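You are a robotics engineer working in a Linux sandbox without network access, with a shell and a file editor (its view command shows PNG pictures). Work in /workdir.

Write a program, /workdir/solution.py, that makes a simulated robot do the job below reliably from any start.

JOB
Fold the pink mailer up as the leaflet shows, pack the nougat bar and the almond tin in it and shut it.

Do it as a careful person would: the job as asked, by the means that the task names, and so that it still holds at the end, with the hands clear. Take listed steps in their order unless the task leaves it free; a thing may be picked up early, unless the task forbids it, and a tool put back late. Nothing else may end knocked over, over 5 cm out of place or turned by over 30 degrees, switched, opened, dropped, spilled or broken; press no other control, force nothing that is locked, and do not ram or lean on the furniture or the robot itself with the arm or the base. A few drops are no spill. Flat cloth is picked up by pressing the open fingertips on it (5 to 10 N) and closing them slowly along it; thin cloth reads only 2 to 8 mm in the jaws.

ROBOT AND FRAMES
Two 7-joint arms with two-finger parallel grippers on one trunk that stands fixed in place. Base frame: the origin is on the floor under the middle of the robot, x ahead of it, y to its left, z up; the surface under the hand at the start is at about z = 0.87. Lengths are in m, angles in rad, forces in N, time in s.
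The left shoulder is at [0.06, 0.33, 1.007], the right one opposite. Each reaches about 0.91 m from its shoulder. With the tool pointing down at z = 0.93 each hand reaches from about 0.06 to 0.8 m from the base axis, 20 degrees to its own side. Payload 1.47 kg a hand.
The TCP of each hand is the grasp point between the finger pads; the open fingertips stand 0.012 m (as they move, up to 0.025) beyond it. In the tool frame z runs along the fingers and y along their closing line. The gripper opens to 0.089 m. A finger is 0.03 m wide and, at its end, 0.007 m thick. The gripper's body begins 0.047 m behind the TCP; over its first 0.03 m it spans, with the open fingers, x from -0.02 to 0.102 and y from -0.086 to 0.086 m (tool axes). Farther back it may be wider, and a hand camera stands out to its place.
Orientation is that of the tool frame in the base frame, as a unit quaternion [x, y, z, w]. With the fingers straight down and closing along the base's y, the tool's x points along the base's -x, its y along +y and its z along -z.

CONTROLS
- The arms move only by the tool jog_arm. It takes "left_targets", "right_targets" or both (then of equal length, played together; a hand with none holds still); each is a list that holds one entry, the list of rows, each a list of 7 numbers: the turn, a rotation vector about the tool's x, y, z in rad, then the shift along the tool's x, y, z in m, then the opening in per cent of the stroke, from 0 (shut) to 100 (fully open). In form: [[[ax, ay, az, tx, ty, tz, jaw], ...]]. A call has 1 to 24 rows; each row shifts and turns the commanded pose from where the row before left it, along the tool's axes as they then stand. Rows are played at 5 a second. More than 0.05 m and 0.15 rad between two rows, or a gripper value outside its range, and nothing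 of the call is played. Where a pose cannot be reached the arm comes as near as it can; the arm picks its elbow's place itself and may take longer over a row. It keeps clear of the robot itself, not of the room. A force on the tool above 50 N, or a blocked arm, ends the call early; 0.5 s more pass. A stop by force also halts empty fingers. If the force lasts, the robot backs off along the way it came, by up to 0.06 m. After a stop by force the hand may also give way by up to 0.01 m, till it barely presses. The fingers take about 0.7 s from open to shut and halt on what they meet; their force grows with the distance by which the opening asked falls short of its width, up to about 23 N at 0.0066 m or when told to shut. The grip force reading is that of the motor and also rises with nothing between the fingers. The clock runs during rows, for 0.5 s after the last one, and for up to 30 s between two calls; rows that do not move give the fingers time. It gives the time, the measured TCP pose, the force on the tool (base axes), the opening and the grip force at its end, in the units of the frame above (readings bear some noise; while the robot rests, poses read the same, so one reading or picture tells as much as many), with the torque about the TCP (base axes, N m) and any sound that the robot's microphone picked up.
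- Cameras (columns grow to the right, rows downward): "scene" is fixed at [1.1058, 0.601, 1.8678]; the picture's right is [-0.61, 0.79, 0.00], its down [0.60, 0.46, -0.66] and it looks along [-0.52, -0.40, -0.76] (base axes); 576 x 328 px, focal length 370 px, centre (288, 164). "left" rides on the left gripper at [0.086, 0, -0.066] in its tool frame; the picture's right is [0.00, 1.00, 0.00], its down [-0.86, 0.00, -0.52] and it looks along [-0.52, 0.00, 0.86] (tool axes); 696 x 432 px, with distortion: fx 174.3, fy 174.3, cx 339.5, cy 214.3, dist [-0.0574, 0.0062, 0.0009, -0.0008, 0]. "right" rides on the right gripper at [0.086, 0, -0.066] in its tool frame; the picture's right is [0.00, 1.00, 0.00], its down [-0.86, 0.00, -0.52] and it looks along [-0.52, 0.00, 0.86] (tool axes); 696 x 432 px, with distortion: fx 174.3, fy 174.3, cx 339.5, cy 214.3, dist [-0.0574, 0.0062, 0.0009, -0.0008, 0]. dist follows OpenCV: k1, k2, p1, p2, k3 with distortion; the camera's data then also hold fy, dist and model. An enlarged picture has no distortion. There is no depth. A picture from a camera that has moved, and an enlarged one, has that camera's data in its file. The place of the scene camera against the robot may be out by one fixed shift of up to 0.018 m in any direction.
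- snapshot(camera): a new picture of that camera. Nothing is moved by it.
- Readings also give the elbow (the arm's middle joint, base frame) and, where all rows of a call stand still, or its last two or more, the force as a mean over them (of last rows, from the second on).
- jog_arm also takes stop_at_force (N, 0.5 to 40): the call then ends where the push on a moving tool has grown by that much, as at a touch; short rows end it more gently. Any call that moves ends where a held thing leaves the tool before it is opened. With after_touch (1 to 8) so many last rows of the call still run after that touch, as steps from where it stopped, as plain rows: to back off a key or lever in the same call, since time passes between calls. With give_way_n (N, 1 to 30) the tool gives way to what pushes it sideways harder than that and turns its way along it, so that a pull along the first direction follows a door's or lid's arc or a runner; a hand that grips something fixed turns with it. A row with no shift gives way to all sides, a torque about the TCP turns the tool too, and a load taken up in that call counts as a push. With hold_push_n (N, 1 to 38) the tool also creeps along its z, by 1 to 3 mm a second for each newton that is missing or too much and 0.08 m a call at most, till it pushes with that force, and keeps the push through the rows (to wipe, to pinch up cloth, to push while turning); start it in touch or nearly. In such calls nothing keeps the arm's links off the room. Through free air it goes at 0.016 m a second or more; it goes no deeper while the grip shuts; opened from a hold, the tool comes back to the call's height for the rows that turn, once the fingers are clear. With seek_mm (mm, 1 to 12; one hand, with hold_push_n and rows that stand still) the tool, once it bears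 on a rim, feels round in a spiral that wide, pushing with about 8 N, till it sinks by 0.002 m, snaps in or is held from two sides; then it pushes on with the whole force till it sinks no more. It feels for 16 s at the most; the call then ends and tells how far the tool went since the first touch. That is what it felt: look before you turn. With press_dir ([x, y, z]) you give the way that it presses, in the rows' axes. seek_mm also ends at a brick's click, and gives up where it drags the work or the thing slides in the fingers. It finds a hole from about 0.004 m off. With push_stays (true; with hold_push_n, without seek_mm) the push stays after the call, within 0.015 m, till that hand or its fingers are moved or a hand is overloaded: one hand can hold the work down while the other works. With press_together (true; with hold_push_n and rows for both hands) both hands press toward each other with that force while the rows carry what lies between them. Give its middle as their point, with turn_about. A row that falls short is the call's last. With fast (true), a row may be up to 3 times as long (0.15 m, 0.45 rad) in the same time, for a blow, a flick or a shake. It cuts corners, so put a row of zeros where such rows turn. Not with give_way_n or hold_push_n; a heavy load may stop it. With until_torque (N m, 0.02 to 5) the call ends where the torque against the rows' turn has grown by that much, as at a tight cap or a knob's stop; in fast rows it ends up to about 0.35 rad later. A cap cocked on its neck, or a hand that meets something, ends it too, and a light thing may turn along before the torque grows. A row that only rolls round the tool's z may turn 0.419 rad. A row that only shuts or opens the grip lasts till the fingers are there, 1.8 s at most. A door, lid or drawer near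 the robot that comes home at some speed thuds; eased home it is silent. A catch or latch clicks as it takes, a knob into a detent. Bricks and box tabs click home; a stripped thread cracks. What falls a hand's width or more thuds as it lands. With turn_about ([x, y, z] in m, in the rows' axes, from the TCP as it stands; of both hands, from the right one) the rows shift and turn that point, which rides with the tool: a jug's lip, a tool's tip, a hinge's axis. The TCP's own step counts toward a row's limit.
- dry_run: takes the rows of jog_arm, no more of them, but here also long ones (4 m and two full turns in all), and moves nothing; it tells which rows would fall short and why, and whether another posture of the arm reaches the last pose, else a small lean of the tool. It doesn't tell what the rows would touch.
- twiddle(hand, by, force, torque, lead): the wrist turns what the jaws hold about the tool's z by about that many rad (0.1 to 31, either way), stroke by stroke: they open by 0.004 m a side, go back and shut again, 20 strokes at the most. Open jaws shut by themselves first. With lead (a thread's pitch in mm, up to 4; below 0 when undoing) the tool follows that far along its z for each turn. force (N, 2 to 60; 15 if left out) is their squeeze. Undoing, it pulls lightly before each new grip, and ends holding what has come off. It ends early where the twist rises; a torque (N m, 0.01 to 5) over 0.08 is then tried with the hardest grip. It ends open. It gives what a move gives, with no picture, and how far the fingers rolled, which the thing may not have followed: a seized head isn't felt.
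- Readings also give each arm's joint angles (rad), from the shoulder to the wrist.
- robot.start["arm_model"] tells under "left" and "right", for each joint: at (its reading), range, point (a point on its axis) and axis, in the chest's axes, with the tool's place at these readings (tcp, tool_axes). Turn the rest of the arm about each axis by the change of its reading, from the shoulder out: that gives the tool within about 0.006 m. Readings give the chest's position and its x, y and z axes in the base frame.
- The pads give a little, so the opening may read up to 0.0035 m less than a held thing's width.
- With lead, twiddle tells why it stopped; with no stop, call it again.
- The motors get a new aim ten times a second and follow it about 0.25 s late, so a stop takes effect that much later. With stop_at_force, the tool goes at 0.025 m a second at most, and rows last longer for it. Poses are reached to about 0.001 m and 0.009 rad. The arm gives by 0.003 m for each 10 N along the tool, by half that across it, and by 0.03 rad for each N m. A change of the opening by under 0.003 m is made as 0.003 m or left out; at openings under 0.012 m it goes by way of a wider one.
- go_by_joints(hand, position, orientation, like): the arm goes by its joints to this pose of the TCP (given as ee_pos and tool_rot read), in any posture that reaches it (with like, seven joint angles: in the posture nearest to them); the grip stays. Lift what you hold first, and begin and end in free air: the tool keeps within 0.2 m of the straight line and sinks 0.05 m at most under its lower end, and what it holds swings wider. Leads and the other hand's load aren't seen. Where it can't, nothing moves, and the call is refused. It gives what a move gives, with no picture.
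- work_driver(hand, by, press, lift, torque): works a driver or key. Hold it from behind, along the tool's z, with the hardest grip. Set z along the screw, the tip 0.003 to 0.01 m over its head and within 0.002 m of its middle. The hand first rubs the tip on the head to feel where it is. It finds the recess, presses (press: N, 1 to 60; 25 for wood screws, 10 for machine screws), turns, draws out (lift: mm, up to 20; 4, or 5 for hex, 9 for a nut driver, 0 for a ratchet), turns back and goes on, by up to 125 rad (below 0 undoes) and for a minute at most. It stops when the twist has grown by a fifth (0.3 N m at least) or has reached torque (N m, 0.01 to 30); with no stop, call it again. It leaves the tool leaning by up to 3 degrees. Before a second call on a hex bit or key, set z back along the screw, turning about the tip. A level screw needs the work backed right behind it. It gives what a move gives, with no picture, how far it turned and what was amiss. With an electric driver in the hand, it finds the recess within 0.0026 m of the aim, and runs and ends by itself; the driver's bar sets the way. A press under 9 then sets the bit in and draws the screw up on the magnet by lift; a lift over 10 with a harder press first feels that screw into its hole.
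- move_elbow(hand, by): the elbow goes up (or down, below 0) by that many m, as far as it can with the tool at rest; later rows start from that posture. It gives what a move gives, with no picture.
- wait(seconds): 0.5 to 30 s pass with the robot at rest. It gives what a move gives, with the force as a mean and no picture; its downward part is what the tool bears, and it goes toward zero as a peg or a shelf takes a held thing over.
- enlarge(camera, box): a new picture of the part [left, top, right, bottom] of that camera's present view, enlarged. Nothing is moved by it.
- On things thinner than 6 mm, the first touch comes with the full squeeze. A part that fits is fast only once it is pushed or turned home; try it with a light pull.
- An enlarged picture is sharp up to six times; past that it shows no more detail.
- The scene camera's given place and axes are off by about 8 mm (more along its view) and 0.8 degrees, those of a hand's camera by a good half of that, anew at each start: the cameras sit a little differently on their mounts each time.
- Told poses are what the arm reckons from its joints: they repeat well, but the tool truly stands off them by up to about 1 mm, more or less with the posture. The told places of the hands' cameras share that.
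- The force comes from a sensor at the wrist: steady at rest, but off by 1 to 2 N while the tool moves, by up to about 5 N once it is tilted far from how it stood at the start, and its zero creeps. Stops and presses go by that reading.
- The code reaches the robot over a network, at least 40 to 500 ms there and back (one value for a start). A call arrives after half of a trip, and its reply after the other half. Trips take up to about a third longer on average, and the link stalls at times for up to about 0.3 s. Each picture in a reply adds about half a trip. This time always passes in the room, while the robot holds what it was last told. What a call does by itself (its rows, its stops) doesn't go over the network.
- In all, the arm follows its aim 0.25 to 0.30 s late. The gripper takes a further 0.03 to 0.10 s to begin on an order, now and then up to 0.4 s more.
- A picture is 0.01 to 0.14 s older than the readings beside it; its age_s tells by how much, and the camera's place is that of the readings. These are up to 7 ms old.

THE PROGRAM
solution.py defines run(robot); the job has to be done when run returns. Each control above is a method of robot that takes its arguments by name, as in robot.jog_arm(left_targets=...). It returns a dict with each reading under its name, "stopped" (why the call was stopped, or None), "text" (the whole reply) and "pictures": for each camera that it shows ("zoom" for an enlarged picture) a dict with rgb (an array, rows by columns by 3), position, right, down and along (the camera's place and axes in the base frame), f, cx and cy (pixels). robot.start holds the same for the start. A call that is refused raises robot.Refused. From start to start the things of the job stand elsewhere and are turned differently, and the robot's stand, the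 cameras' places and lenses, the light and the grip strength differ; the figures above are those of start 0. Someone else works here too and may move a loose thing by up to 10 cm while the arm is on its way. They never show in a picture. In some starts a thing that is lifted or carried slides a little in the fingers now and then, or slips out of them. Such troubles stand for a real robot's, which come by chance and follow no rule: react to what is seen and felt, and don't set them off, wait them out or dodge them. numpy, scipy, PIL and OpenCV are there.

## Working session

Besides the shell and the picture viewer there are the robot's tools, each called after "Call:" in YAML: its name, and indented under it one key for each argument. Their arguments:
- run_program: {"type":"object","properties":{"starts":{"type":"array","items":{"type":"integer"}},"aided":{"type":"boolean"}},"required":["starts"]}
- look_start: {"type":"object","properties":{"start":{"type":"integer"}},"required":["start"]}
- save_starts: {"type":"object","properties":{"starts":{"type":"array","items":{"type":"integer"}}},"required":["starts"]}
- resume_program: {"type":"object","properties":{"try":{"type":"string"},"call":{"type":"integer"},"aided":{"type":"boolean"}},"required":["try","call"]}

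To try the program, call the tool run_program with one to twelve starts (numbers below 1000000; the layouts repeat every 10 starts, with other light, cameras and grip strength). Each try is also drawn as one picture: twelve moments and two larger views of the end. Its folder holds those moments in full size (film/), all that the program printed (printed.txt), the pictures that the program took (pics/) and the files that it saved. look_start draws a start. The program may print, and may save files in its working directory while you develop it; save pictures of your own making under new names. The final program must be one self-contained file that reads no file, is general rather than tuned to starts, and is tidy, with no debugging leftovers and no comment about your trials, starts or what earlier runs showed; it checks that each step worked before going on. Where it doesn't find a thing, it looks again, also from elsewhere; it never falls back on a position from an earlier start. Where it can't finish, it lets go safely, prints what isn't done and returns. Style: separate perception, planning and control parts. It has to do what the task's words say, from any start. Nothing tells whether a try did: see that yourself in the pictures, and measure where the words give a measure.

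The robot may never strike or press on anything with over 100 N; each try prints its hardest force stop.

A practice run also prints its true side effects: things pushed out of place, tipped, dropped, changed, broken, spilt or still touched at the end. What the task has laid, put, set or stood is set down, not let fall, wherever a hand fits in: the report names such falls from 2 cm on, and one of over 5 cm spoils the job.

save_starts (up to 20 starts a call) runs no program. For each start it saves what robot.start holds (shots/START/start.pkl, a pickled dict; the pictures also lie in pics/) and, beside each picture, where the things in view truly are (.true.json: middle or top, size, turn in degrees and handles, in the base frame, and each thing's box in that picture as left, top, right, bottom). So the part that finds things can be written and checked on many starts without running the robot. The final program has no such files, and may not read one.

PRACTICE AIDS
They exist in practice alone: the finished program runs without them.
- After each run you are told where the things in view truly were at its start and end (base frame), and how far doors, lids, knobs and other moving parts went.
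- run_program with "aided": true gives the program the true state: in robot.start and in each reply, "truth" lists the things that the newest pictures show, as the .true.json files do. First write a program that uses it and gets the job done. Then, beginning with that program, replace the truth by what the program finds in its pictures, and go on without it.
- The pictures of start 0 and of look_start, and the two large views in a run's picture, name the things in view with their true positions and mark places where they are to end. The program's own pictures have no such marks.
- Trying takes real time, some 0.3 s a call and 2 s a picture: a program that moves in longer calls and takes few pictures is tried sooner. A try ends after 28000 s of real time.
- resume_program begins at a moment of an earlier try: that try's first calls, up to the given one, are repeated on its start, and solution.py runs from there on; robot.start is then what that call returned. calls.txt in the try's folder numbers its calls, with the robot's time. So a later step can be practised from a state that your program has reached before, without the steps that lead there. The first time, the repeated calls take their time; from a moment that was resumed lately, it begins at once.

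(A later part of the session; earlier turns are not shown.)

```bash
    def move_together(self, paths, speed=0.2, spin=0.7, dwell=0, carrying=False, roughly=False, **options):
        """Fingers that touch card on both sides count for the robot as holding it, so its report of a lost
        grip is heeded only while `carrying`. A path that is to be followed `roughly` goes on where it falls short."""
        restarts = 0
        paths = {hand: list(path) + [STAY] * dwell for hand, path in paths.items()}
        while any(paths.values()):
            paths = {hand: self.spaced(hand, path or [STAY], speed, spin) for hand, path in paths.items()}
            length = max(map(len, paths.values()))
            paths = {hand: marks + marks[-1:] * (length - len(marks)) for hand, marks in paths.items()}
            played = length // -(-length // MAX_ROWS)
            stopped = self.play({hand: marks[:played] for hand, marks in paths.items()}, options)
            if stopped and TOUCHED in stopped:
                return True
            if stopped:
                restarts += 1
                if restarts > 6 or not (LOST in stopped and not carrying or SHORT in stopped and roughly):
                    raise Trouble(stopped)
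                row = re.search(r'row (\d+)', stopped)
                played = (int(row.group(1)) if row else played) + (1 if SHORT in stopped else -1)
            paths = {hand: marks[played:] for hand, marks in paths.items()}
        return False

    def play(self, paths, options):
        """One call to the arms; gives the reason why it was stopped, or None."""
        targets = {hand + '_targets': [self.rows(hand, marks)] for hand, marks in paths.items()}
        try:
            self.reading = self.robot.jog_arm(**targets, **options)
        except self.robot.Refused as refusal:
            raise Trouble(str(refusal)) from refusal
        lines = self.reading['text'].splitlines()
        self.clicks += sum(line.count('click') for line in lines if line.startswith('heard'))
        stopped = self.reading['stopped'] or next((line for line in lines if SHORT in line), None)
        for hand, marks in paths.items():
            self.aim[hand], self.jaw[hand] = marks[-1][:2], marks[-1][2]
            if stopped or 'hold_push_n' in options:
                self.take_bearings(hand)
        return stopped

    def feel_way(self, hand, path, newtons=8.0, **options):
        """Moves slowly along a path on which nothing should be."""
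        if self.move(hand, path, stop_at_force=newtons, **options):
            raise Trouble(f'something is in the way of the {hand} hand')

    def push(self, hand, path, direction, newtons, **options):
        """Moves along a path while pushing toward `direction` (base axes) with a steady force."""
        way = self.aim[hand][1].T @ unit(direction)
        return self.move(hand, path, hold_push_n=float(newtons), press_dir=[float(v) for v in way], **options)

    def go_plainly(self, hand, position, attitude):
        """Goes to a pose in the arm's plain posture, unless the arm has much that posture already or cannot."""
        plain = self.models[hand].posture(position, attitude)
        if plain is None or np.abs(plain - self.joints(hand)).max() < 0.6:
            return
        try:
            self.reading = self.robot.go_by_joints(hand=hand, position=position.tolist(), like=plain.tolist(),
                                                   orientation=Rotation.from_matrix(attitude).as_quat().tolist())
        except self.robot.Refused:
            return
        self.take_bearings(hand)
E
cat > job.py <<'E'


# ----------------------------------------------------------------------------------------
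# The job
# ----------------------------------------------------------------------------------------

WALL_STATION = Pose(0.49, -0.14, TABLE_Z, np.radians(-172.0))
SIDE_STATION = {'right': Pose(0.53, -0.05, TABLE_Z, np.radians(-115.0)),
                'left': Pose(0.48, -0.07, TABLE_Z, np.radians(100.0))}
BAR_PARKING = Pose(0.64, -0.54, TABLE_Z, np.radians(-20.0))
TABLE_PART = {'left': Pose(0.60, 0.22, TABLE_Z, 0.0), 'right': Pose(0.60, -0.30, TABLE_Z, 0.0)}
LOOKOUT = {'left': (np.array([0.38, 0.14, 1.19]), tool_attitude(0.0, 30.0, 180.0)),
           'right': (np.array([0.43, -0.38, 1.16]), tool_attitude(0.0, 30.0, 180.0))}
NEARER = np.array([0.02, 0.11, 0.0])
FARTHER = {'left': np.array([0.14, -0.02, 0.0]), 'right': np.array([0.12, 0.08, 0.0])}
OVER_LEAFLET = 1.24
OTHER = {'left': 'right', 'right': 'left'}
WALL_HAND = {'front': 'left', 'back': 'right'}
TRIES = 4

Step = namedtuple('Step', 'name act done outcomes swept', defaults=((), ()))


def ears_of(wall, angle):
    return {f'{side} {wall} ear': angle for side in SIDES}


def roll_of(side, outer, top, inner):
    return {side + ' outer': outer, side + ' top': top, side + ' inner': inner}


class Job:
    """The steps of the job, and what is known of the things on the table."""

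    def __init__(self, robot):
        self.hands = Hands(robot)
        self.eyes = Eyes(robot, self.hands)
        self.box, self.angles = None, {}
        self.views, self.glances = [], []
        self.locked = set()
        self.handle = None
        self.load = None

    def angle(self, crease):
        return self.angles.get(crease, 0.0)

    def lid(self):
        """The lid's angle as it would be on the back wall of the finished tray."""
        return self.angle('lid') + self.angle('back') - TRAY['back']

    def placed(self, path, frame=None):
        frame = frame or self.box
        return [(frame.point(tcp), frame.axes @ attitude, opening) for tcp, attitude, opening in path]

    def local(self, position, attitude):
        return self.box.local(position), self.box.axes.T @ attitude

    def move(self, hand, path, **options):
        return self.hands.move(hand, self.placed(path), **options)

    def hover(self, hand, path):
        """Comes to rest in free air, and takes bearings there."""
        self.move(hand, path, dwell=1)
        self.hands.take_bearings(hand)

    def step_away(self, hand, offset, **options):
        self.hands.move(hand, [self.hands.shifted(hand, self.box.axes @ offset)], roughly=True, **options)

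    def rise(self, hand):
        """A waypoint over the hand, as high as clears the box and the arm reaches."""
        position, _ = self.hands.aim[hand]
        ceiling = np.interp(np.linalg.norm((position - SHOULDER[hand])[:2]), (0.53, 0.66), (1.15, 1.02))
        return np.array([*position[:2], max(position[2], min(ceiling, position[2] + 0.12))]), None, None

    def withdraw(self, *hands):
        self.hands.move_together({hand: [self.rise(hand), (*LOOKOUT[hand], None)] for hand in hands}, dwell=1, roughly=True)
        for hand in hands:
            self.hands.take_bearings(hand)
            self.hands.go_plainly(hand, *LOOKOUT[hand])

    def get_ready(self):
        """The left hand may stand over the leaflet, so it comes to its place high up."""
        high = {'right': LOOKOUT['right'][0][2], 'left': OVER_LEAFLET}
        for hand, height in high.items():
            position, _ = self.hands.aim[hand]
            goal, attitude = np.array([*LOOKOUT[hand][0][:2], height]), LOOKOUT[hand][1]
            self.hands.move(hand, [(np.array([*position[:2], max(position[2], height)]), None, 0.0)], roughly=True)
            self.hands.go_plainly(hand, goal, attitude)
            self.hands.move(hand, [(goal, attitude, None)], roughly=True)
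        self.withdraw(*HANDS)

    def let_go(self):
        """Puts back what is carried, and brings both hands clear of the box."""
        for hand in HANDS:
            self.hands.take_bearings(hand)
        if self.load:
            self.put_back()
        self.handle = None
        for hand in ('right', 'left'):
            opening = self.hands.opening(hand)
            if not self.on_lookout(hand):
                self.hands.move(hand, [(None, None, 0.0 if opening < 1.5 else min(opening + 18.0, STROKE))], dwell=3)
                self.hands.ease_off(hand, -70.0 * self.hands.aim[hand][1][:, 2])
                self.withdraw(hand)

    # --- looking

    def on_lookout(self, hand):
        return np.linalg.norm(self.hands.aim[hand][0] - LOOKOUT[hand][0]) < 0.03

    def free_hands(self):
        return [hand for hand in HANDS if self.on_lookout(hand)]

    def look_from(self, hand, offset, take):
        """The view that `take` gets from a place `offset` off the hand's lookout."""
        self.hands.move(hand, [self.rise(hand), (LOOKOUT[hand][0] + offset, LOOKOUT[hand][1], None)], dwell=2, roughly=True)
        view = take()
        self.withdraw(hand)
        return view

    def glance(self):
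        """Withdraws the right hand by way of a steeper view of the box, which the next look makes use of."""
        points = outline_points(Shape(self.box, self.angles))
        self.glances.append(self.look_from('right', NEARER, lambda: self.eyes.photograph('right', points)))

    def survey(self, elsewhere=False):
        """Searches the whole table for the mailer."""
        views = [self.look_from(hand, FARTHER[hand], lambda: self.eyes.snapshot(hand)) if elsewhere else self.eyes.snapshot(hand)
                 for hand in self.free_hands()]
        middle = Shape(Pose(0.55, -0.03, TABLE_Z, self.box.yaw if self.box else 0.0), self.angles)
        self.box = search(views, middle, 240.0, np.arange(0.0, 360.0, 8.0)).box

    def look(self, outcomes=(), swept=()):
        """Finds the mailer and its creases anew; see fit_mailer."""
        glances, self.glances = self.glances, []
        for attempt in range(TRIES):
            shape = Shape(self.box, self.angles)
            points = np.vstack([outline_points(Shape(self.box, {**self.angles, **outcome})) for outcome in [*outcomes, {}]])
            self.views = glances + [self.eyes.photograph(hand, points) for hand in self.free_hands()]
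            found, glances = fit_mailer(self.views, shape, outcomes, swept, self.locked), []
            if coverage(self.views, found) < 0.45:
                self.survey(elsewhere=attempt > 0)
                continue
            self.box = found.box
            if found.box.is_near(shape.box, 25.0, 10.0):
                self.angles = found.angles
                return
        raise Trouble('the mailer is not to be seen')

    def find(self, item):
        """Where an item lies on the table: seen from its own hand, else from elsewhere."""
        hand = item.hand
        takes = [lambda camera=camera: self.eyes.snapshot(camera) for camera in (hand, OTHER[hand], 'scene')]
        takes.insert(2, lambda: self.look_from(hand, FARTHER[hand], takes[0]))
        spot = best_sighting(item, (take() for take in takes), TABLE_PART[hand], 380.0)
        if spot is None:
            raise Trouble(f'the {item.name} is not to be seen')
        return spot

    def in_tray(self, item):
        """Where the last look showed an item inside the box (mm, the box's frame), or None."""
        spot = best_sighting(item, self.views, Pose(*self.box.point(CARD * UP), self.box.yaw), 64.0)
        place = None if spot is None else self.box.local(spot.origin)
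        return place if place is not None and abs(place[1]) < 42.0 else None

    # --- the flat blank

    def stroke(self, goal):
        tracks = plan_stroke(self.box, goal)
        attitudes = {hand: reaching(hand, tracks[hand]) for hand in HANDS}

        def both(part, height):
            return {hand: [drag_stance(place, attitudes[hand], height) for place in tracks[hand][part]] for hand in HANDS}

        self.hands.move_together(both(slice(1), 90.0), roughly=True)
        self.hands.move_together(both(slice(1), 12.0), dwell=1)
        self.hands.move_together(both(slice(1), -7.0), speed=0.035)
        self.hands.move_together(both(slice(1, None), -7.0), speed=0.06, dwell=1)
        self.withdraw(*HANDS)

    def at_wall_station(self):
        return self.box.is_near(WALL_STATION, 14.0, 5.0)

    def to_wall_station(self):
        for _ in range(12):
            if self.at_wall_station():
                return
            if self.angle('front') > 60.0:
                self.take_handle('right')
                self.carry(WALL_STATION)
                self.drop_handle()
            else:
                self.stroke(WALL_STATION)
            self.look()
        raise Trouble('the blank does not follow the fingers')

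    def calibrate(self):
        """Learns from views of the flat blank how the cameras sit on the hands."""
        views, shape = [], Shape(self.box, self.angles)
        for hand in HANDS:
            views.append(self.eyes.photograph(hand, outline_points(shape)))
            for roll in (-75.0, 75.0):
                self.hands.move(hand, [viewpoint(hand, self.box.point(30.0 * LIDWARD), roll)], spin=0.74, dwell=2, roughly=True)
                views.append(self.eyes.photograph(hand, outline_points(shape)))
            self.withdraw(hand)
        shape, errors = calibrate(views, shape)
        if min(agreement([view], shape, 3.0)[1] for view in views) < 0.4:
            raise Trouble('the views of the blank disagree')
        self.eyes.errors.update(errors)

    def calibrated(self):
        return self.eyes.errors['left'].any()

    # --- the long walls

    def hold_down(self, hand, contact):
        self.hover(hand, [moved(contact, 90.0 * UP), moved(contact, 70.0 * UP)])
        self.move(hand, [moved(contact, -5.0 * UP)], stop_at_force=5.0)
        if self.local(*self.hands.pose(hand))[0][2] > contact[0][2] + 8.0:
            raise Trouble(f'something is in the way of the {hand} hand')
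        self.hands.push(hand, [STAY], -UP, 32.0, dwell=6, push_stays=True)
        planned = self.box
        self.look()
        if not self.box.is_near(planned, 12.0, 5.0):
            raise Trouble('the mailer has been moved')

    def pry(self, wall):
        """Presses a pad against a free edge, and lifts it off the table by friction."""
        hand, start = WALL_HAND[wall], pry_stance(wall, 0.0, 8.0)
        inward = self.box.axes @ LIDWARD * -WALLS[wall]
        self.hover(hand, [moved(start, 80.0 * UP), moved(start, 30.0 * UP)])
        self.move(hand, [moved(start, 8.0 * UP)], speed=0.1)
        self.move(hand, [moved(start, -6.0 * UP)], stop_at_force=4.0)
        self.hands.push(hand, [self.hands.shifted(hand, -0.5 * UP)], inward, 14.0, dwell=11)
        slip = self.hands.aim[hand][0] - self.box.point(pry_stance(wall, 0.0)[0])
        arc = self.placed([pry_stance(wall, angle) for angle in steps(0.0, 38.0, 2.0)])
        self.hands.push(hand, [moved(waypoint, slip) for waypoint in arc], inward, 14.0, dwell=4)
        self.hands.ease_off(hand, -25.0 * inward)
        self.withdraw(hand)

    def scoop(self, wall, path, **options):
        outside = scoop_stance(wall, 0.0, -12.0)
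        self.hover(WALL_HAND[wall], [moved(outside, 90.0 * UP), moved(outside, 30.0 * UP)])
        self.move(WALL_HAND[wall], [outside], speed=0.1)
        self.move(WALL_HAND[wall], [scoop_stance(wall, 0.0, 3.0)] + path, **options)

    def overfold_wall(self, wall, begin, end):
        """Card springs back, so the wall is held well past upright; the arm's give is made up for."""
        hand, aim = WALL_HAND[wall], end
        self.move(hand, [wall_stance(wall, angle, 46.0) for angle in steps(begin, end, 6.0)], speed=0.06, dwell=4)
        for _ in range(3):
            missing = end - pushed_to(wall, {}, *self.local(*self.hands.pose(hand)))
            if missing < 1.0:
                break
            aim = min(aim + 1.3 * missing, end + 22.0)
            self.move(hand, [wall_stance(wall, aim, 46.0)], speed=0.02, dwell=4)
        self.hands.rest(CREASE_S)
        self.move(hand, [wall_stance(wall, angle, 46.0) for angle in steps(aim, 66.0, 8.0)], speed=0.08)
        self.step_away(hand, 40.0 * WALLS[wall] * LIDWARD + 40.0 * UP)
        self.hands.ease_off(OTHER[hand], 90.0 * UP)
        self.withdraw(*HANDS)

    def raise_front_wall(self):
        self.to_wall_station()
        self.hold_down('right', floor_stance('front'))
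        if self.angle('front') < 8.0:
            self.pry('front')
            self.look([{'front': 15.0}], ['front'])
        if self.angle('front') < 8.0:
            raise Trouble('the front wall has not come off the table')
        if self.angle('front') < 30.0:
            self.scoop('front', [scoop_stance('front', angle, 20.0) for angle in steps(10.0, 70.0, 15.0)], speed=0.05, dwell=14)
            self.step_away('left', -35.0 * LIDWARD + 25.0 * UP, speed=0.08)
        under = wall_stance('front', 28.0, 50.0)
        self.move('left', [moved(under, -35.0 * LIDWARD + 30.0 * UP), moved(under, -35.0 * LIDWARD)], speed=0.08, dwell=1)
        self.move('left', [under], speed=0.06)
        self.overfold_wall('front', 28.0, 147.0)

    def raise_back_wall(self):
        self.to_wall_station()
        if self.angle('tuck') < 8.0:
            self.hold_down('left', lid_stance())
            self.pry('back')
            self.hands.ease_off('left', 90.0 * UP)
            self.angles['tuck'] = 19.0
        self.hold_down('left', floor_stance('back'))
        if self.angle('back') < 20.0:
            self.scoop('back', [scoop_stance('back', angle, 22.0) for angle in steps(0.0, 55.0, 5.0)], speed=0.08, dwell=8)
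            self.step_away('right', 110.0 * LIDWARD + 10.0 * UP, speed=0.08)
        under = wall_stance('back', 14.0, 200.0)
        self.move('right', [moved(under, 60.0 * LIDWARD + 60.0 * UP), moved(under, 60.0 * LIDWARD)], speed=0.12, dwell=1)
        self.move('right', [under], speed=0.08)
        self.move('right', [wall_stance('back', angle, 200.0) for angle in steps(14.0, 90.0, 6.0)], speed=0.1)
        self.move('right', [wall_stance('back', 92.0, 46.0)], speed=0.1, dwell=1)
        self.overfold_wall('back', 92.0, 152.0)

    # --- the left hand turns and holds the box by its front wall

    def take_handle(self, side):
        """Takes the end of the wall that leaves this side free, or the other if the wrist cannot turn so far."""
        camera = twist_of(self.box.axes @ handle_stance(side, 0.0)[1])
        if abs(wrap(camera - bearing_of('left', self.box.origin))) > np.radians(155.0):
            side = OTHER[side]
        astride = handle_stance(side, 30.0)
        self.hover('left', [moved(astride, 90.0 * UP), moved(astride, 50.0 * UP)])
        self.hands.feel_way('left', self.placed([astride]))
        self.move('left', [handle_stance(side, opening) for opening in (22.0, 14.0, 8.0, 0.0)], dwell=2)
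        self.handle = side
        self.check_handle()

    def check_handle(self):
        if not 1.2 < self.hands.opening('left') < 5.0:
            raise Trouble('the front wall is not between the fingers')

    def held(self, opening=0.0):
        """The left hand's waypoint on the handle as it truly lies in the fingers."""
        tcp, attitude = self.local(*self.hands.aim['left'])
        return np.array([*tcp[:2], handle_stance(self.handle, opening)[0][2]]), attitude, opening

    def drop_handle(self):
        astride = self.held(24.0)
        self.move('left', [astride], dwell=2)
        self.move('left', [moved(astride, 100.0 * UP)], speed=0.12, roughly=True)
        self.handle = None
        self.withdraw('left')

    def carry(self, goal):
        held, bearing = self.held(), bearing_of('left', goal.origin)
        camera = twist_of(self.box.axes @ held[1])
        turn_by = wrap(camera + goal.yaw - self.box.yaw - bearing) - wrap(camera - bearing)
        path = [self.placed([moved(held, 3.0 * UP)], between(self.box, goal, turn_by, part))[0] for part in np.linspace(0.0, 1.0, 13)]
        try:
            self.hands.move('left', path + self.placed([held], goal), speed=0.12, dwell=1, carrying=True)
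        finally:
            self.box = carried(held, *self.hands.aim['left'])
        self.check_handle()

    def present(self, side):
        """Brings this side of the box round to the right hand, and holds the box by its other end."""
        station = SIDE_STATION[side]
        for _ in range(TRIES):
            if self.handle is None:
                self.take_handle(side)
            if not self.box.is_near(station, 10.0, 4.0):
                self.carry(station)
            if self.handle == side:
                self.look()
                grip = self.held()[0] - handle_stance(side, 0.0)[0]
                if np.linalg.norm(grip) < 10.0 and self.box.is_near(station, 15.0, 6.0):
                    return
            self.drop_handle()
            self.look()
        raise Trouble('the box does not stay in the fingers')

    # --- ears, side walls and wings

    def fold_ear(self, side, wall):
        walls = {'front': 90.0, 'back': 84.0}
        start = ear_stance(side, wall, walls, 0.0, 48.0 if wall == 'back' else 28.0)
        outside = moved(start, 40.0 * SIDES[side] * ALONG)
        self.hover('right', [moved(outside, 70.0 * UP), outside])
        self.move('right', [start], speed=0.15)
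        self.move('right', [ear_stance(side, wall, walls, angle) for angle in steps(-10.0, 162.0, 10.0)], speed=0.06, dwell=2)
        self.hands.rest(CREASE_S)
        self.move('right', [ear_stance(side, wall, walls, angle) for angle in steps(162.0, 75.0, 10.0)], speed=0.08)
        self.step_away('right', 60.0 * SIDES[side] * ALONG + 60.0 * UP)

    def open_ears(self, side):
        return [wall for wall in ('back', 'front') if self.angle(f'{side} {wall} ear') < 76.0]

    def fold_ears(self, side):
        self.present(side)
        for wall in self.open_ears(side):
            self.fold_ear(side, wall)
        self.glance()

    def right_back_wall(self, side):
        """Folding its ears makes the back wall lean back; a push on the lid's wing rights it."""
        start = nudge_stance(side, 75.0)
        outside = moved(start, 60.0 * SIDES[side] * ALONG)
        self.move('right', [moved(outside, -90.0 * LIDWARD + 20.0 * UP), outside, start], speed=0.12)
        self.move('right', [nudge_stance(side, lean) for lean in steps(75.0, 14.0, 10.0)], speed=0.08, dwell=6)
        self.move('right', [nudge_stance(side, lean) for lean in steps(14.0, 50.0, 10.0)], speed=0.06)
        self.step_away('right', 70.0 * SIDES[side] * ALONG)
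        self.angles['back'] = TRAY['back']

    def raise_side(self, side, held):
        """The left hand tilts the box for the right one to get under the side piece and lay it over the ears."""
        self.move('left', [tilted(held, side, 7.5)], speed=0.06, carrying=True)
        under = chain_stance(side, 16.0)
        outside = moved(under, 45.0 * SIDES[side] * ALONG)
        self.hover('right', [moved(outside, 90.0 * UP), outside])
        self.move('right', [under], speed=0.06)
        self.check_handle()
        self.move('left', [moved(held, -3.0 * UP)], speed=0.05, dwell=2)
        self.move('right', [chain_stance(side, angle) for angle in steps(16.0, 90.0, 8.0)], speed=0.08)
        self.move('right', [roll_stance(side, *entry) for entry in ROLL_OVER], speed=0.04, dwell=4)

    def squeeze_roll(self, side):
        """The tabs scrape over the floor on the last stretch; rocking the jaws outward lifts them."""
        for height, leans in ((30.0, (-1.0, 3.0, 7.0)), (25.0, (-1.0, 3.0, 7.0, 11.0)), (33.0, (-1.0, 5.0, 11.0)), (25.0, (-1.0,))):
            self.move('right', [astride_roll(side, height, 22.0, -4.0)], speed=0.03)
            for lean in leans:
                self.move('right', [astride_roll(side, height + 1.0, 0.0, lean)], speed=0.02, spin=0.08, dwell=2)
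                if self.hands.opening('right') < 7.0:
                    raise Trouble(f'the {side} side wall is not between the fingers')
                if self.hands.opening('right') < 11.0:
                    self.move('right', [astride_roll(side, height + 1.0, 0.0)], spin=0.15)
                    return
        raise Trouble(f'the {side} inner wall does not go in')

    def lock_roll(self, side):
        """The squeezing jaws draw the tabs down into their slots, and a push from above seats them."""
        clicks = self.hands.clicks
        for newtons, rows in ((30.0, 8), (38.0, 4), (38.0, 6)):
            if self.hands.clicks == clicks:
                self.hands.push('right', [STAY], -UP, newtons, dwell=rows)
        self.hands.move('right', [(None, None, 30.0)], dwell=4)
        self.hands.ease_off('right', 20.0 * UP)
        top = roll_top_stance(side)
        self.move('right', [astride_roll(side, 85.0, 30.0), moved(top, 20.0 * UP)], speed=0.1, dwell=3)
        self.move('right', [moved(top, 4.0 * UP)], speed=0.05)
        self.hands.push('right', [STAY], -UP, 28.0, dwell=14)
        self.hands.ease_off('right', 40.0 * UP)
        if self.hands.clicks > clicks:
            self.angles.update({name: angle for name, angle in TRAY.items() if side in name or name in WALLS})
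            self.locked |= {name for name in TRAY if side in name or name in WALLS}

    def roll_side(self, side):
        self.present(side)
        held = self.held()
        if self.angle(side + ' outer') < 30.0:
            if not self.locked:
                self.right_back_wall(side)
            self.raise_side(side, held)
        else:
            self.move('left', [moved(held, -3.0 * UP)], speed=0.05)
            self.hover('right', [moved(roll_stance(side, *ROLL_AGAIN[0]), 60.0 * UP)])
            self.move('right', [roll_stance(side, *entry) for entry in ROLL_AGAIN], speed=0.04, dwell=2)
        self.move('right', [roll_stance(side, *entry) for entry in ROLL_IN], speed=0.025)
        self.squeeze_roll(side)
        self.lock_roll(side)
        self.move('left', [held], dwell=1)
        self.glance()

    def fold_wing(self, side):
        self.present(side)
        lid = self.lid()
        start = wing_stance(side, lid, 0.0, 15.0)
        outside = moved(start, 50.0 * SIDES[side] * ALONG)
        self.hover('right', [moved(outside, 40.0 * SIDES[side] * ALONG - 50.0 * LIDWARD + 50.0 * UP), outside])
        self.move('right', [start], speed=0.1)
        self.move('right', [wing_stance(side, lid, angle) for angle in steps(-10.0, 156.0, 9.0)], speed=0.05, dwell=1)
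        self.hands.rest(CREASE_S)
        self.move('right', [wing_stance(side, lid, angle) for angle in steps(156.0, 70.0, 10.0)], speed=0.08)
        self.step_away('right', 60.0 * SIDES[side] * ALONG - 20.0 * LIDWARD + 20.0 * UP)
        self.glance()

    def set_box_down(self):
        """Leaves the box free at the place where it is packed and shut."""
        if not self.box.is_near(SIDE_STATION['left'], 20.0, 8.0):
            self.present('left')
        if self.handle:
            self.drop_handle()
            self.look()

    # --- the bar and the tin

    def pick(self, item):
        hand, spot = item.hand, self.find(item)
        for _ in range(TRIES):
            expected = grip_frame(item, spot)
            self.hands.move(hand, self.placed([grip_stance(item.width + 26.0, 100.0)], expected), dwell=2, roughly=True)
            self.hands.take_bearings(hand)
            around = expected.point([[x, y, item.height] for x in (-90.0, 90.0) for y in (-90.0, 90.0)])
            takes = (lambda: self.eyes.photograph(hand, around), lambda: self.eyes.snapshot(hand))
            spot = best_sighting(item, (take() for take in takes), expected, 130.0)
            if spot is None:
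                raise Trouble(f'the {item.name} is not where it was seen')
            spot = grip_frame(item, spot)
            if spot.is_near(expected, 25.0, 20.0):
                break
        self.hands.move(hand, self.placed([grip_stance(item.width + 26.0, 35.0)], spot), speed=0.1)
        self.hands.feel_way(hand, self.placed([grip_stance(item.width + 26.0)], spot))
        self.hands.move(hand, self.placed([grip_stance(item.width + gap) for gap in (8.0, -4.0)], spot), dwell=3)
        self.load = item, spot
        if not self.has_load():
            raise Trouble(f'the {item.name} is not between the fingers')

    def has_load(self):
        item, _ = self.load
        return abs(self.hands.opening(item.hand) - item.width) < 2.6

    def carry_item(self, path, **options):
        self.hands.move(self.load[0].hand, path, speed=0.15, dwell=1, carrying=True, **options)
        if not self.has_load():
            raise Trouble(f'the {self.load[0].name} has slipped out of the fingers')

    def set_down(self, spot):
        """Lowers the load till it bears, and lets it go unless it has come down on something else."""
        item, _ = self.load
        self.hands.move(item.hand, self.placed([holding_stance(item, -3.0)], spot), stop_at_force=4.0, carrying=True)
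        height = spot.local(self.hands.pose(item.hand)[0])[2] - holding_stance(item, 0.0)[0][2]
        if height > 14.0:
            raise Trouble(f'the {item.name} has come down on something')
        self.hands.move(item.hand, self.placed([grip_stance(item.width + 8.0, max(height, 0.0) + 0.5)], spot), dwell=3)
        self.load = None
        self.hands.move(item.hand, self.placed([grip_stance(item.width + 8.0, 75.0)], spot), speed=0.08, dwell=1)

    def put_back(self):
        item, spot = self.load
        if self.has_load():
            top = self.rise(item.hand)
            over = self.placed([holding_stance(item, spot.local(top[0])[2] - holding_stance(item, 0.0)[0][2])], spot)
            self.hands.move(item.hand, [top] + over + self.placed([holding_stance(item, 25.0)], spot), speed=0.12, roughly=True)
            self.set_down(spot)
        self.load = None

    def park_bar(self):
        """The blank needs the room where the bar lies."""
        self.pick(BAR)
        self.carry_item([self.hands.shifted('right', 20.0 * UP)] + self.placed([holding_stance(BAR, 20.0)], BAR_PARKING))
        self.set_down(BAR_PARKING)
        self.withdraw('right')

    def bar_parked(self):
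        return np.linalg.norm(self.find(BAR).origin - BAR_PARKING.origin) < 0.04

    def put_in(self, item):
        """Carries an item low over the table to the front of the box, and lifts it in there."""
        self.set_box_down()
        self.pick(item)
        y, camera = SET_PLACE[item]
        spot = Pose(*self.box.point([0.0, y, CARD]), self.box.yaw + np.radians(camera))
        before = Pose(*self.box.point(WAY_IN[item]), spot.yaw)
        self.carry_item([self.hands.shifted(item.hand, 20.0 * UP)] + self.placed([holding_stance(item, 20.0)], before))
        planned = self.box
        self.look()
        if not self.box.is_near(planned, 20.0, 8.0):
            raise Trouble('the box has been moved')
        spot = Pose(*self.box.point([0.0, y, CARD]), self.box.yaw + np.radians(camera))
        self.carry_item(self.placed([holding_stance(item, 90.0)], before) + self.placed([holding_stance(item, 85.0)], spot))
        self.hands.take_bearings(item.hand)
        self.set_down(spot)
        self.glance_in(item.hand)

    def glance_in(self, hand):
        corners = [[x, y, z] for x in (-HALF_X, HALF_X) for y in (-HALF_Y, HALF_Y) for z in (0.0, RIM)]
        self.tray_view = self.eyes.photograph(hand, self.box.point(corners))
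        self.withdraw(hand)

    def bar_in_front(self):
        place = self.in_tray(BAR)
        return place is not None and place[1] < BAR_Y + 5.0

    def draw_bar(self):
        """With one pad outside the front wall, the other draws the bar toward it: that makes room for the tin."""
        place = self.in_tray(BAR)
        wide = min((SET_PLACE[BAR][0] if place is None else place[1]) + BAR.width / 2.0 + 9.0, 27.0)
        narrow = BAR_Y + BAR.width / 2.0
        self.hover('right', [moved(drawing_stance(wide, 90.0), -60.0 * ALONG - 30.0 * LIDWARD), drawing_stance(wide, 70.0)])
        self.hands.feel_way('right', self.placed([drawing_stance(wide)]))
        self.move('right', [drawing_stance(y) for y in steps(wide, narrow, 4.0)], dwell=2)
        self.move('right', [drawing_stance(narrow + 6.0)], dwell=1)
        self.move('right', [drawing_stance(narrow + 6.0, 90.0)], speed=0.08, dwell=1)
        self.glance_in('right')

    # --- the lid

    def pin(self):
        """The left hand holds the box down by a side wall."""
        if self.on_lookout('left'):
            self.set_box_down()
            contact, planned = pin_stance(), self.box
            inward = -np.cos(np.radians(11.0)) * UP - np.sin(np.radians(11.0)) * ALONG
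            self.hover('left', [moved(contact, -70.0 * inward - 40.0 * LIDWARD), moved(contact, -25.0 * inward)])
            self.look()
            if not self.box.is_near(planned, 8.0, 3.0):
                raise Trouble('the box has been moved')
            self.move('left', [moved(contact, -3.0 * inward)], speed=0.05)
            self.hands.push('left', [STAY], self.box.axes @ inward, 22.0, dwell=10, push_stays=True)
            self.look()

    def crease_tuck(self):
        self.pin()
        lid, tuck = self.lid(), self.angle('tuck')
        self.hover('right', [moved(tuck_stance(lid, tuck, 60.0, -30.0), -100.0 * ALONG), tuck_stance(lid, tuck, 60.0, -30.0)])
        self.move('right', [tuck_stance(lid, tuck, 60.0)], speed=0.08)
        self.move('right', [tuck_stance(lid, tuck, opening) for opening in (45.0, 30.0, 16.0, 0.0)], dwell=3)
        if self.hands.opening('right') < 1.2:
            raise Trouble('the tuck flap is not between the fingers')
        path = [tuck_stance(np.interp(angle, (tuck, 116.0), (lid, -62.0)), angle, 0.0) for angle in steps(tuck, 116.0, 8.0)]
        self.move('right', path, speed=0.06, dwell=1)
        self.hands.rest(CREASE_S)
        path = [tuck_stance(np.interp(angle, (68.0, 116.0), (-40.0, -62.0)), angle, 0.0) for angle in steps(116.0, 68.0, 8.0)]
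        self.move('right', path, speed=0.06)
        self.move('right', [tuck_stance(-40.0, 68.0, 50.0)], dwell=3)
        self.move('right', [tuck_stance(-40.0, 68.0, 50.0, -25.0)], speed=0.08)
        self.withdraw('right')

    def swing_lid(self):
        """Creases the lid forward, so that it stands over the box by itself."""
        start = swinging_stance(-56.0)
        self.hover('right', [moved(start, 70.0 * UP - 70.0 * ALONG), moved(start, 70.0 * UP)])
        self.move('right', [start], speed=0.1)
        self.move('right', [swinging_stance(angle) for angle in steps(-56.0, 58.0, 8.0)], speed=0.08, dwell=1)
        self.hands.rest(CREASE_S)
        self.move('right', [swinging_stance(angle) for angle in steps(58.0, 8.0, 8.0)], speed=0.08, dwell=1)

    def tuck_in(self):
        """One finger brings the lid down while the other bends the flap in behind the front wall."""
        self.move('right', [straddling_stance(0.0)], speed=0.06, dwell=2)
        self.move('right', [straddling_stance(angle) for angle in steps(0.0, 45.0, 8.0)], speed=0.06, dwell=1)
        self.move('right', [tucking_stance(*angles) for angles in TUCKING], speed=0.025, spin=0.25, dwell=1)
        self.move('right', [tucking_stance(*angles) for angles in ENTERING], speed=0.025, spin=0.25, dwell=1)
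        self.move('right', [closing_stance(66.0, 36.0, 15.0, 52.0), closing_stance(66.0, 36.0, 0.0, 64.0)], speed=0.03, dwell=1)
        self.move('right', [closing_stance(angle, 36.0, 0.0, 64.0) for angle in (74.0, 82.0, 88.0, 95.0)], speed=0.03, dwell=6)
        self.hands.ease_off('right', 60.0 * UP)

    def shut(self):
        self.pin()
        self.swing_lid()
        self.tuck_in()
        self.hands.ease_off('left', 60.0 * UP)
        self.withdraw(*HANDS)
        self.hands.rest(3.0)

    # --- the order of work

    def programme(self):
        """The leaflet's steps. `outcomes` are the angles at which a step may leave the creases."""
        def bent(crease, least):
            return lambda: self.angle(crease) > least

        def ears(side):
            names = [f'{side} {wall} ear' for wall in WALLS]
            return Step(f'fold in the {side} ears', lambda: self.fold_ears(side), lambda: not self.open_ears(side),
                        [{'back': 83.0, **dict.fromkeys(names, 92.0)}], names)

        def roll(side):
            return Step(f'roll in and lock the {side} side wall', lambda: self.roll_side(side), lambda: side + ' top' in self.locked,
                        [roll_of(side, 90.0, 90.0, 90.0), roll_of(side, 52.0, 52.0, 66.0)])

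        def wing(side):
            name = side + ' wing'
            return Step(f'fold in the {name}', lambda: self.fold_wing(side), bent(name, 74.0), [{name: 89.0}], [name])

        def pack(item):
            return Step(f'pack the {item.name}', lambda: self.put_in(item), lambda: self.in_tray(item) is not None)

        return [
            Step('move the bar aside', self.park_bar, self.bar_parked),
            Step('slide the blank within reach', self.to_wall_station, self.at_wall_station),
            Step('measure the blank', self.calibrate, self.calibrated),
            Step('raise the front wall', self.raise_front_wall, bent('front', 76.0),
                 [{'front': 86.0, **ears_of('front', -11.0)}], ['front']),
            Step('raise the back wall', self.raise_back_wall, bent('back', 78.0),
                 [{'back': 88.0, 'lid': -33.0, **ears_of('back', -34.0)}, {'back': 30.0, 'lid': -5.0}, {'tuck': 0.0}], ['back']),
            ears('right'), ears('left'), roll('left'), roll('right'), wing('right'), wing('left'),
            pack(BAR), Step('draw the bar to the front wall', self.draw_bar, self.bar_in_front), pack(TIN),
            Step('crease the tuck flap', self.crease_tuck, bent('tuck', 52.0), [{'lid': -33.0, 'tuck': 67.0}], ['tuck']),
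            Step('shut the lid', self.shut, lambda: self.lid() > 84.0 and self.angle('tuck') > 80.0,
                 [{'lid': 91.0, 'tuck': 89.0}, {'lid': 85.0, 'tuck': 70.0}, {'lid': 40.0, 'tuck': 72.0}]),
        ]

    def achieve(self, step):
        """Does a step till a look shows that it is done."""
        for _ in range(TRIES):
            try:
                step.act()
            except Trouble as trouble:
                print(f'{step.name}: {trouble}')
                self.let_go()
            self.look(step.outcomes, step.swept)
            if step.done():
                return
        raise Trouble(f'{TRIES} tries have failed')

    def work(self):
        programme = self.programme()
        try:
            self.get_ready()
            self.survey()
            self.look()
            while programme:
                self.achieve(programme[0])
                programme.pop(0)
            print('The mailer is folded, packed and shut.')
        except Trouble as trouble:
            print(f'Stopped: {trouble}. Not done: ' + '; '.join(step.name for step in programme) + '.')
            with suppress(Trouble):
                self.let_go()


def run(robot):
    Job(robot).work()
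E
python3 - <<'E'
s=open('/workdir/dev/plan.py').read()
s=s.replace('''BAR_SET_Y, BAR_Y, TIN_Y = -3.0, -29.0, 22.0
''','''BAR_Y = -29.0
SET_PLACE = {BAR: (-3.0, 180.0), TIN: (22.0, -90.0)}
WAY_IN = {BAR: (-200.0, -40.0, 0.0), TIN: (160.0, -90.0, 0.0)}


def grip_frame(item, spot):
    """The frame in which a hand takes an item: across the bar, its camera away from the robot."""
    bearing = bearing_of(item.hand, spot.origin)
    return Pose(*spot.origin, bearing + wrap(2.0 * (spot.yaw - bearing)) / 2.0 if item is BAR else 0.0)
''')
s=s.replace('''def drawing_stance''','''def holding_stance(item, height):
    return *grip_stance(item.width, height)[:2], None


def drawing_stance''')
s=s.replace('''def tilted(''','''def carried(held, position, attitude):
    """Where the box is when the hand that holds it at `held` has come to this pose (base frame)."""
    yaw = twist_of(attitude) - twist_of(held[1])
    return Pose(*(position - turn(UP, yaw) @ held[0] * MM)[:2], TABLE_Z, yaw)


def tilted(''')
open('/workdir/dev/plan.py','w').write(s)
s=open('/workdir/dev/geom.py').read()
s=s.replace("from collections import namedtuple\n","from collections import namedtuple\nfrom contextlib import suppress\n")
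open('/workdir/dev/geom.py','w').write(s)
s=open('/workdir/dev/job.py').read()
s=s.replace("self.views, self.glances = [], []\n","self.views, self.glances, self.tray_views = [], [], []\n")
s=s.replace("self.tray_view = self.eyes.photograph(hand, self.box.point(corners))","self.tray_views = [self.eyes.photograph(hand, self.box.point(corners))]")
s=s.replace("best_sighting(item, self.views, Pose","best_sighting(item, self.tray_views + self.views, Pose")
s=s.replace('"""Where the last look showed an item','"""Where the last pictures show an item')
s=s.replace('''        for _ in range(TRIES):
            try:
                step.act()
            except Trouble as trouble:
                print(f'{step.name}: {trouble}')
''','''        for _ in range(TRIES):
            try:
                step.act()
            except Trouble as trouble:
                print(f'{step.name}: {trouble}')
                self.glances, self.tray_views = [], []
''')
open('/workdir/dev/job.py','w').write(s)
E
cat > vt7.py <<'E'
exec(open('vt.py').read())
rng=np.random.default_rng(int(sys.argv[1]) if len(sys.argv)>1 else 0)
def eo(w,a): return {f'{s} {w} ear':a for s in SIDES}
def ro(s,a,b,c): return {s+' outer':a,s+' top':b,s+' inner':c}
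def ears(s): n=[f'{s} {w} ear' for w in ('front','back')]; return [{'back':83.,**dict.fromkeys(n,92.)}],n
O={10:([{'front':15.}],['front']),11:([{'front':86.,**eo('front',-11.)}],['front']),14:([{'back':88.,'lid':-33.,**eo('back',-34.)},{'back':30.,'lid':-5.},{'tuck':0.}],['back']),
   16:ears('right'),19:ears('left'),20:([ro('left',90.,90.,90.),ro('left',52.,52.,66.)],[]),23:([ro('right',90.,90.,90.),ro('right',52.,52.,66.)],[]),24:([{'right wing':89.}],['right wing']),27:([{'left wing':89.}],['left wing']),
   40:([{'lid':-33.,'tuck':67.}],['tuck']),41:([{'lid':91.,'tuck':89.},{'lid':85.,'tuck':70.},{'lid':40.,'tuck':72.}],[])}
for r in RUNS:
    L=looks(r); d,V,s,err=calib(L); ang={}; locked=set()
    V=mkviews(L[0])[1:]; t=time.time(); s=search(V,Shape(Pose(.55,-.03,TABLE_Z,0),{}),240.,np.arange(0,360,8.)); print(r,'survey',perr(s,L[0]),f'{time.time()-t:.1f}s',coverage(V,s))
    for i,d in enumerate(L):
        if d['tag']!='look' or (r=='040_start4' and i>23) or 3<i<9: continue
        V=mkviews(d,err); t=true(d); far=rng.random()<.5
        g=changed(Shape(t.box,ang),[],rng.uniform(-1,1,3)*([70,70,25] if far else [4,4,1.5]))
        if i==13: g.angles['tuck']=19.
        t0=time.time(); s=fit_mailer(V,g,*O.get(i,([],[])),locked); ang=s.angles; t0=time.time()-t0
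        for j,side in ((20,'left'),(23,'right')):
            if i==j and r+side!='040_start4right': print('   roll',[round(ang.get(k,0)) for k in ro(side,0,0,0)]); ang.update({n:a for n,a in TRAY.items() if side in n or n in WALLS}); locked|={n for n in TRAY if side in n or n in WALLS}
        print(i,'F' if far else ' ',''.join(v.camera[0] for v in V),perr(s,d),f'cov {coverage(V,s):.2f}/{coverage(V,g):.2f} {t0:.1f}s',' '.join(f'{abbr(k)}:{ang.get(k,0)-a:.0f}' for k,a in t.angles.items() if abs(ang.get(k,0)-a)>4.5))
E
python3 vt7.py
```

```text
Traceback (most recent call last):
  File "/workdir/dev/vt7.py", line 10, in <module>
    L=looks(r); d,V,s,err=calib(L); ang={}; locked=set()
                          ~~~~~^^^
  File "<string>", line 30, in calib
  File "<string>", line 13, in mkviews
NameError: name 'DRAG_MIDDLE' is not defined. Did you mean: 'BLANK_MIDDLE'?
```

```bash
cd /workdir/dev; ls -la; wc -l geom.py see.py plan.py ctl.py job.py dbg.py x2.py r1.py mock.py; cat mk.sh
```

```text
total 264
drwxr-xr-x 2 agent agent  4096 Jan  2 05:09 .
drwxr-xr-x 8 agent agent  4096 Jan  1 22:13 ..
-rw-r--r-- 1 agent agent  2162 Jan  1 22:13 base.py
-rw-r--r-- 1 agent agent  3349 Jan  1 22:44 chk.py
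-rw-r--r-- 1 agent agent   754 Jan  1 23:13 chk2.py
-rw-r--r-- 1 agent agent  7652 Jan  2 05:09 ctl.py
-rw-r--r-- 1 agent agent   570 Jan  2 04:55 dat.py
-rw-r--r-- 1 agent agent  3183 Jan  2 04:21 dbg.py
-rw-r--r-- 1 agent agent  1004 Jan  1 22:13 e1.py
-rw-r--r-- 1 agent agent  1184 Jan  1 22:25 e2.py
-rw-r--r-- 1 agent agent  2525 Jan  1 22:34 e3.py
-rw-r--r-- 1 agent agent  1478 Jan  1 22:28 ex.py
-rw-r--r-- 1 agent agent  9377 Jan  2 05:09 geom.py
-rw-r--r-- 1 agent agent 35181 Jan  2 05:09 job.py
-rw-r--r-- 1 agent agent 22719 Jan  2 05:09 job_040.py
-rw-r--r-- 1 agent agent 20179 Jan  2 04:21 job_old.py
-rw-r--r-- 1 agent agent  3268 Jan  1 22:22 kin.py
-rw-r--r-- 1 agent agent  1078 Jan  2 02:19 kk.py
-rwxr-xr-x 1 agent agent   163 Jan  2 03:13 lg.sh
-rwxr-xr-x 1 agent agent   144 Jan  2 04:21 mk.sh
-rw-r--r-- 1 agent agent  2137 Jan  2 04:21 mock.py
-rw-r--r-- 1 agent agent 14692 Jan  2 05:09 plan.py
-rw-r--r-- 1 agent agent   274 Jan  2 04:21 r1.py
-rw-r--r-- 1 agent agent   836 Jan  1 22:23 rect.py
-rw-r--r-- 1 agent agent 23020 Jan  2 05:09 see.py
-rw-r--r-- 1 agent agent   517 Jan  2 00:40 t1.py
-rw-r--r-- 1 agent agent   747 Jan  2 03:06 t2.py
-rw-r--r-- 1 agent agent  1823 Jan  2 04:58 vt.py
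-rw-r--r-- 1 agent agent   819 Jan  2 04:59 vt2.py
-rw-r--r-- 1 agent agent  1143 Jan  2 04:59 vt3.py
-rw-r--r-- 1 agent agent   974 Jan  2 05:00 vt4.py
-rw-r--r-- 1 agent agent   831 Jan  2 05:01 vt5.py
-rw-r--r-- 1 agent agent  1576 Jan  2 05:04 vt6.py
-rw-r--r-- 1 agent agent  2025 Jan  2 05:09 vt7.py
-rw-r--r-- 1 agent agent  3420 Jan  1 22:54 x1.py
-rw-r--r-- 1 agent agent  3024 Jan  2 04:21 x2.py
  228 geom.py
  422 see.py
  330 plan.py
  153 ctl.py
  697 job.py
   48 dbg.py
   42 x2.py
    7 r1.py
   29 mock.py
 1956 total
#!/bin/bash
cd /workdir/dev; cat geom.py see.py plan.py ctl.py job.py dbg.py x2.py r1.py > ../solution.py; python3 -m py_compile ../solution.py
```

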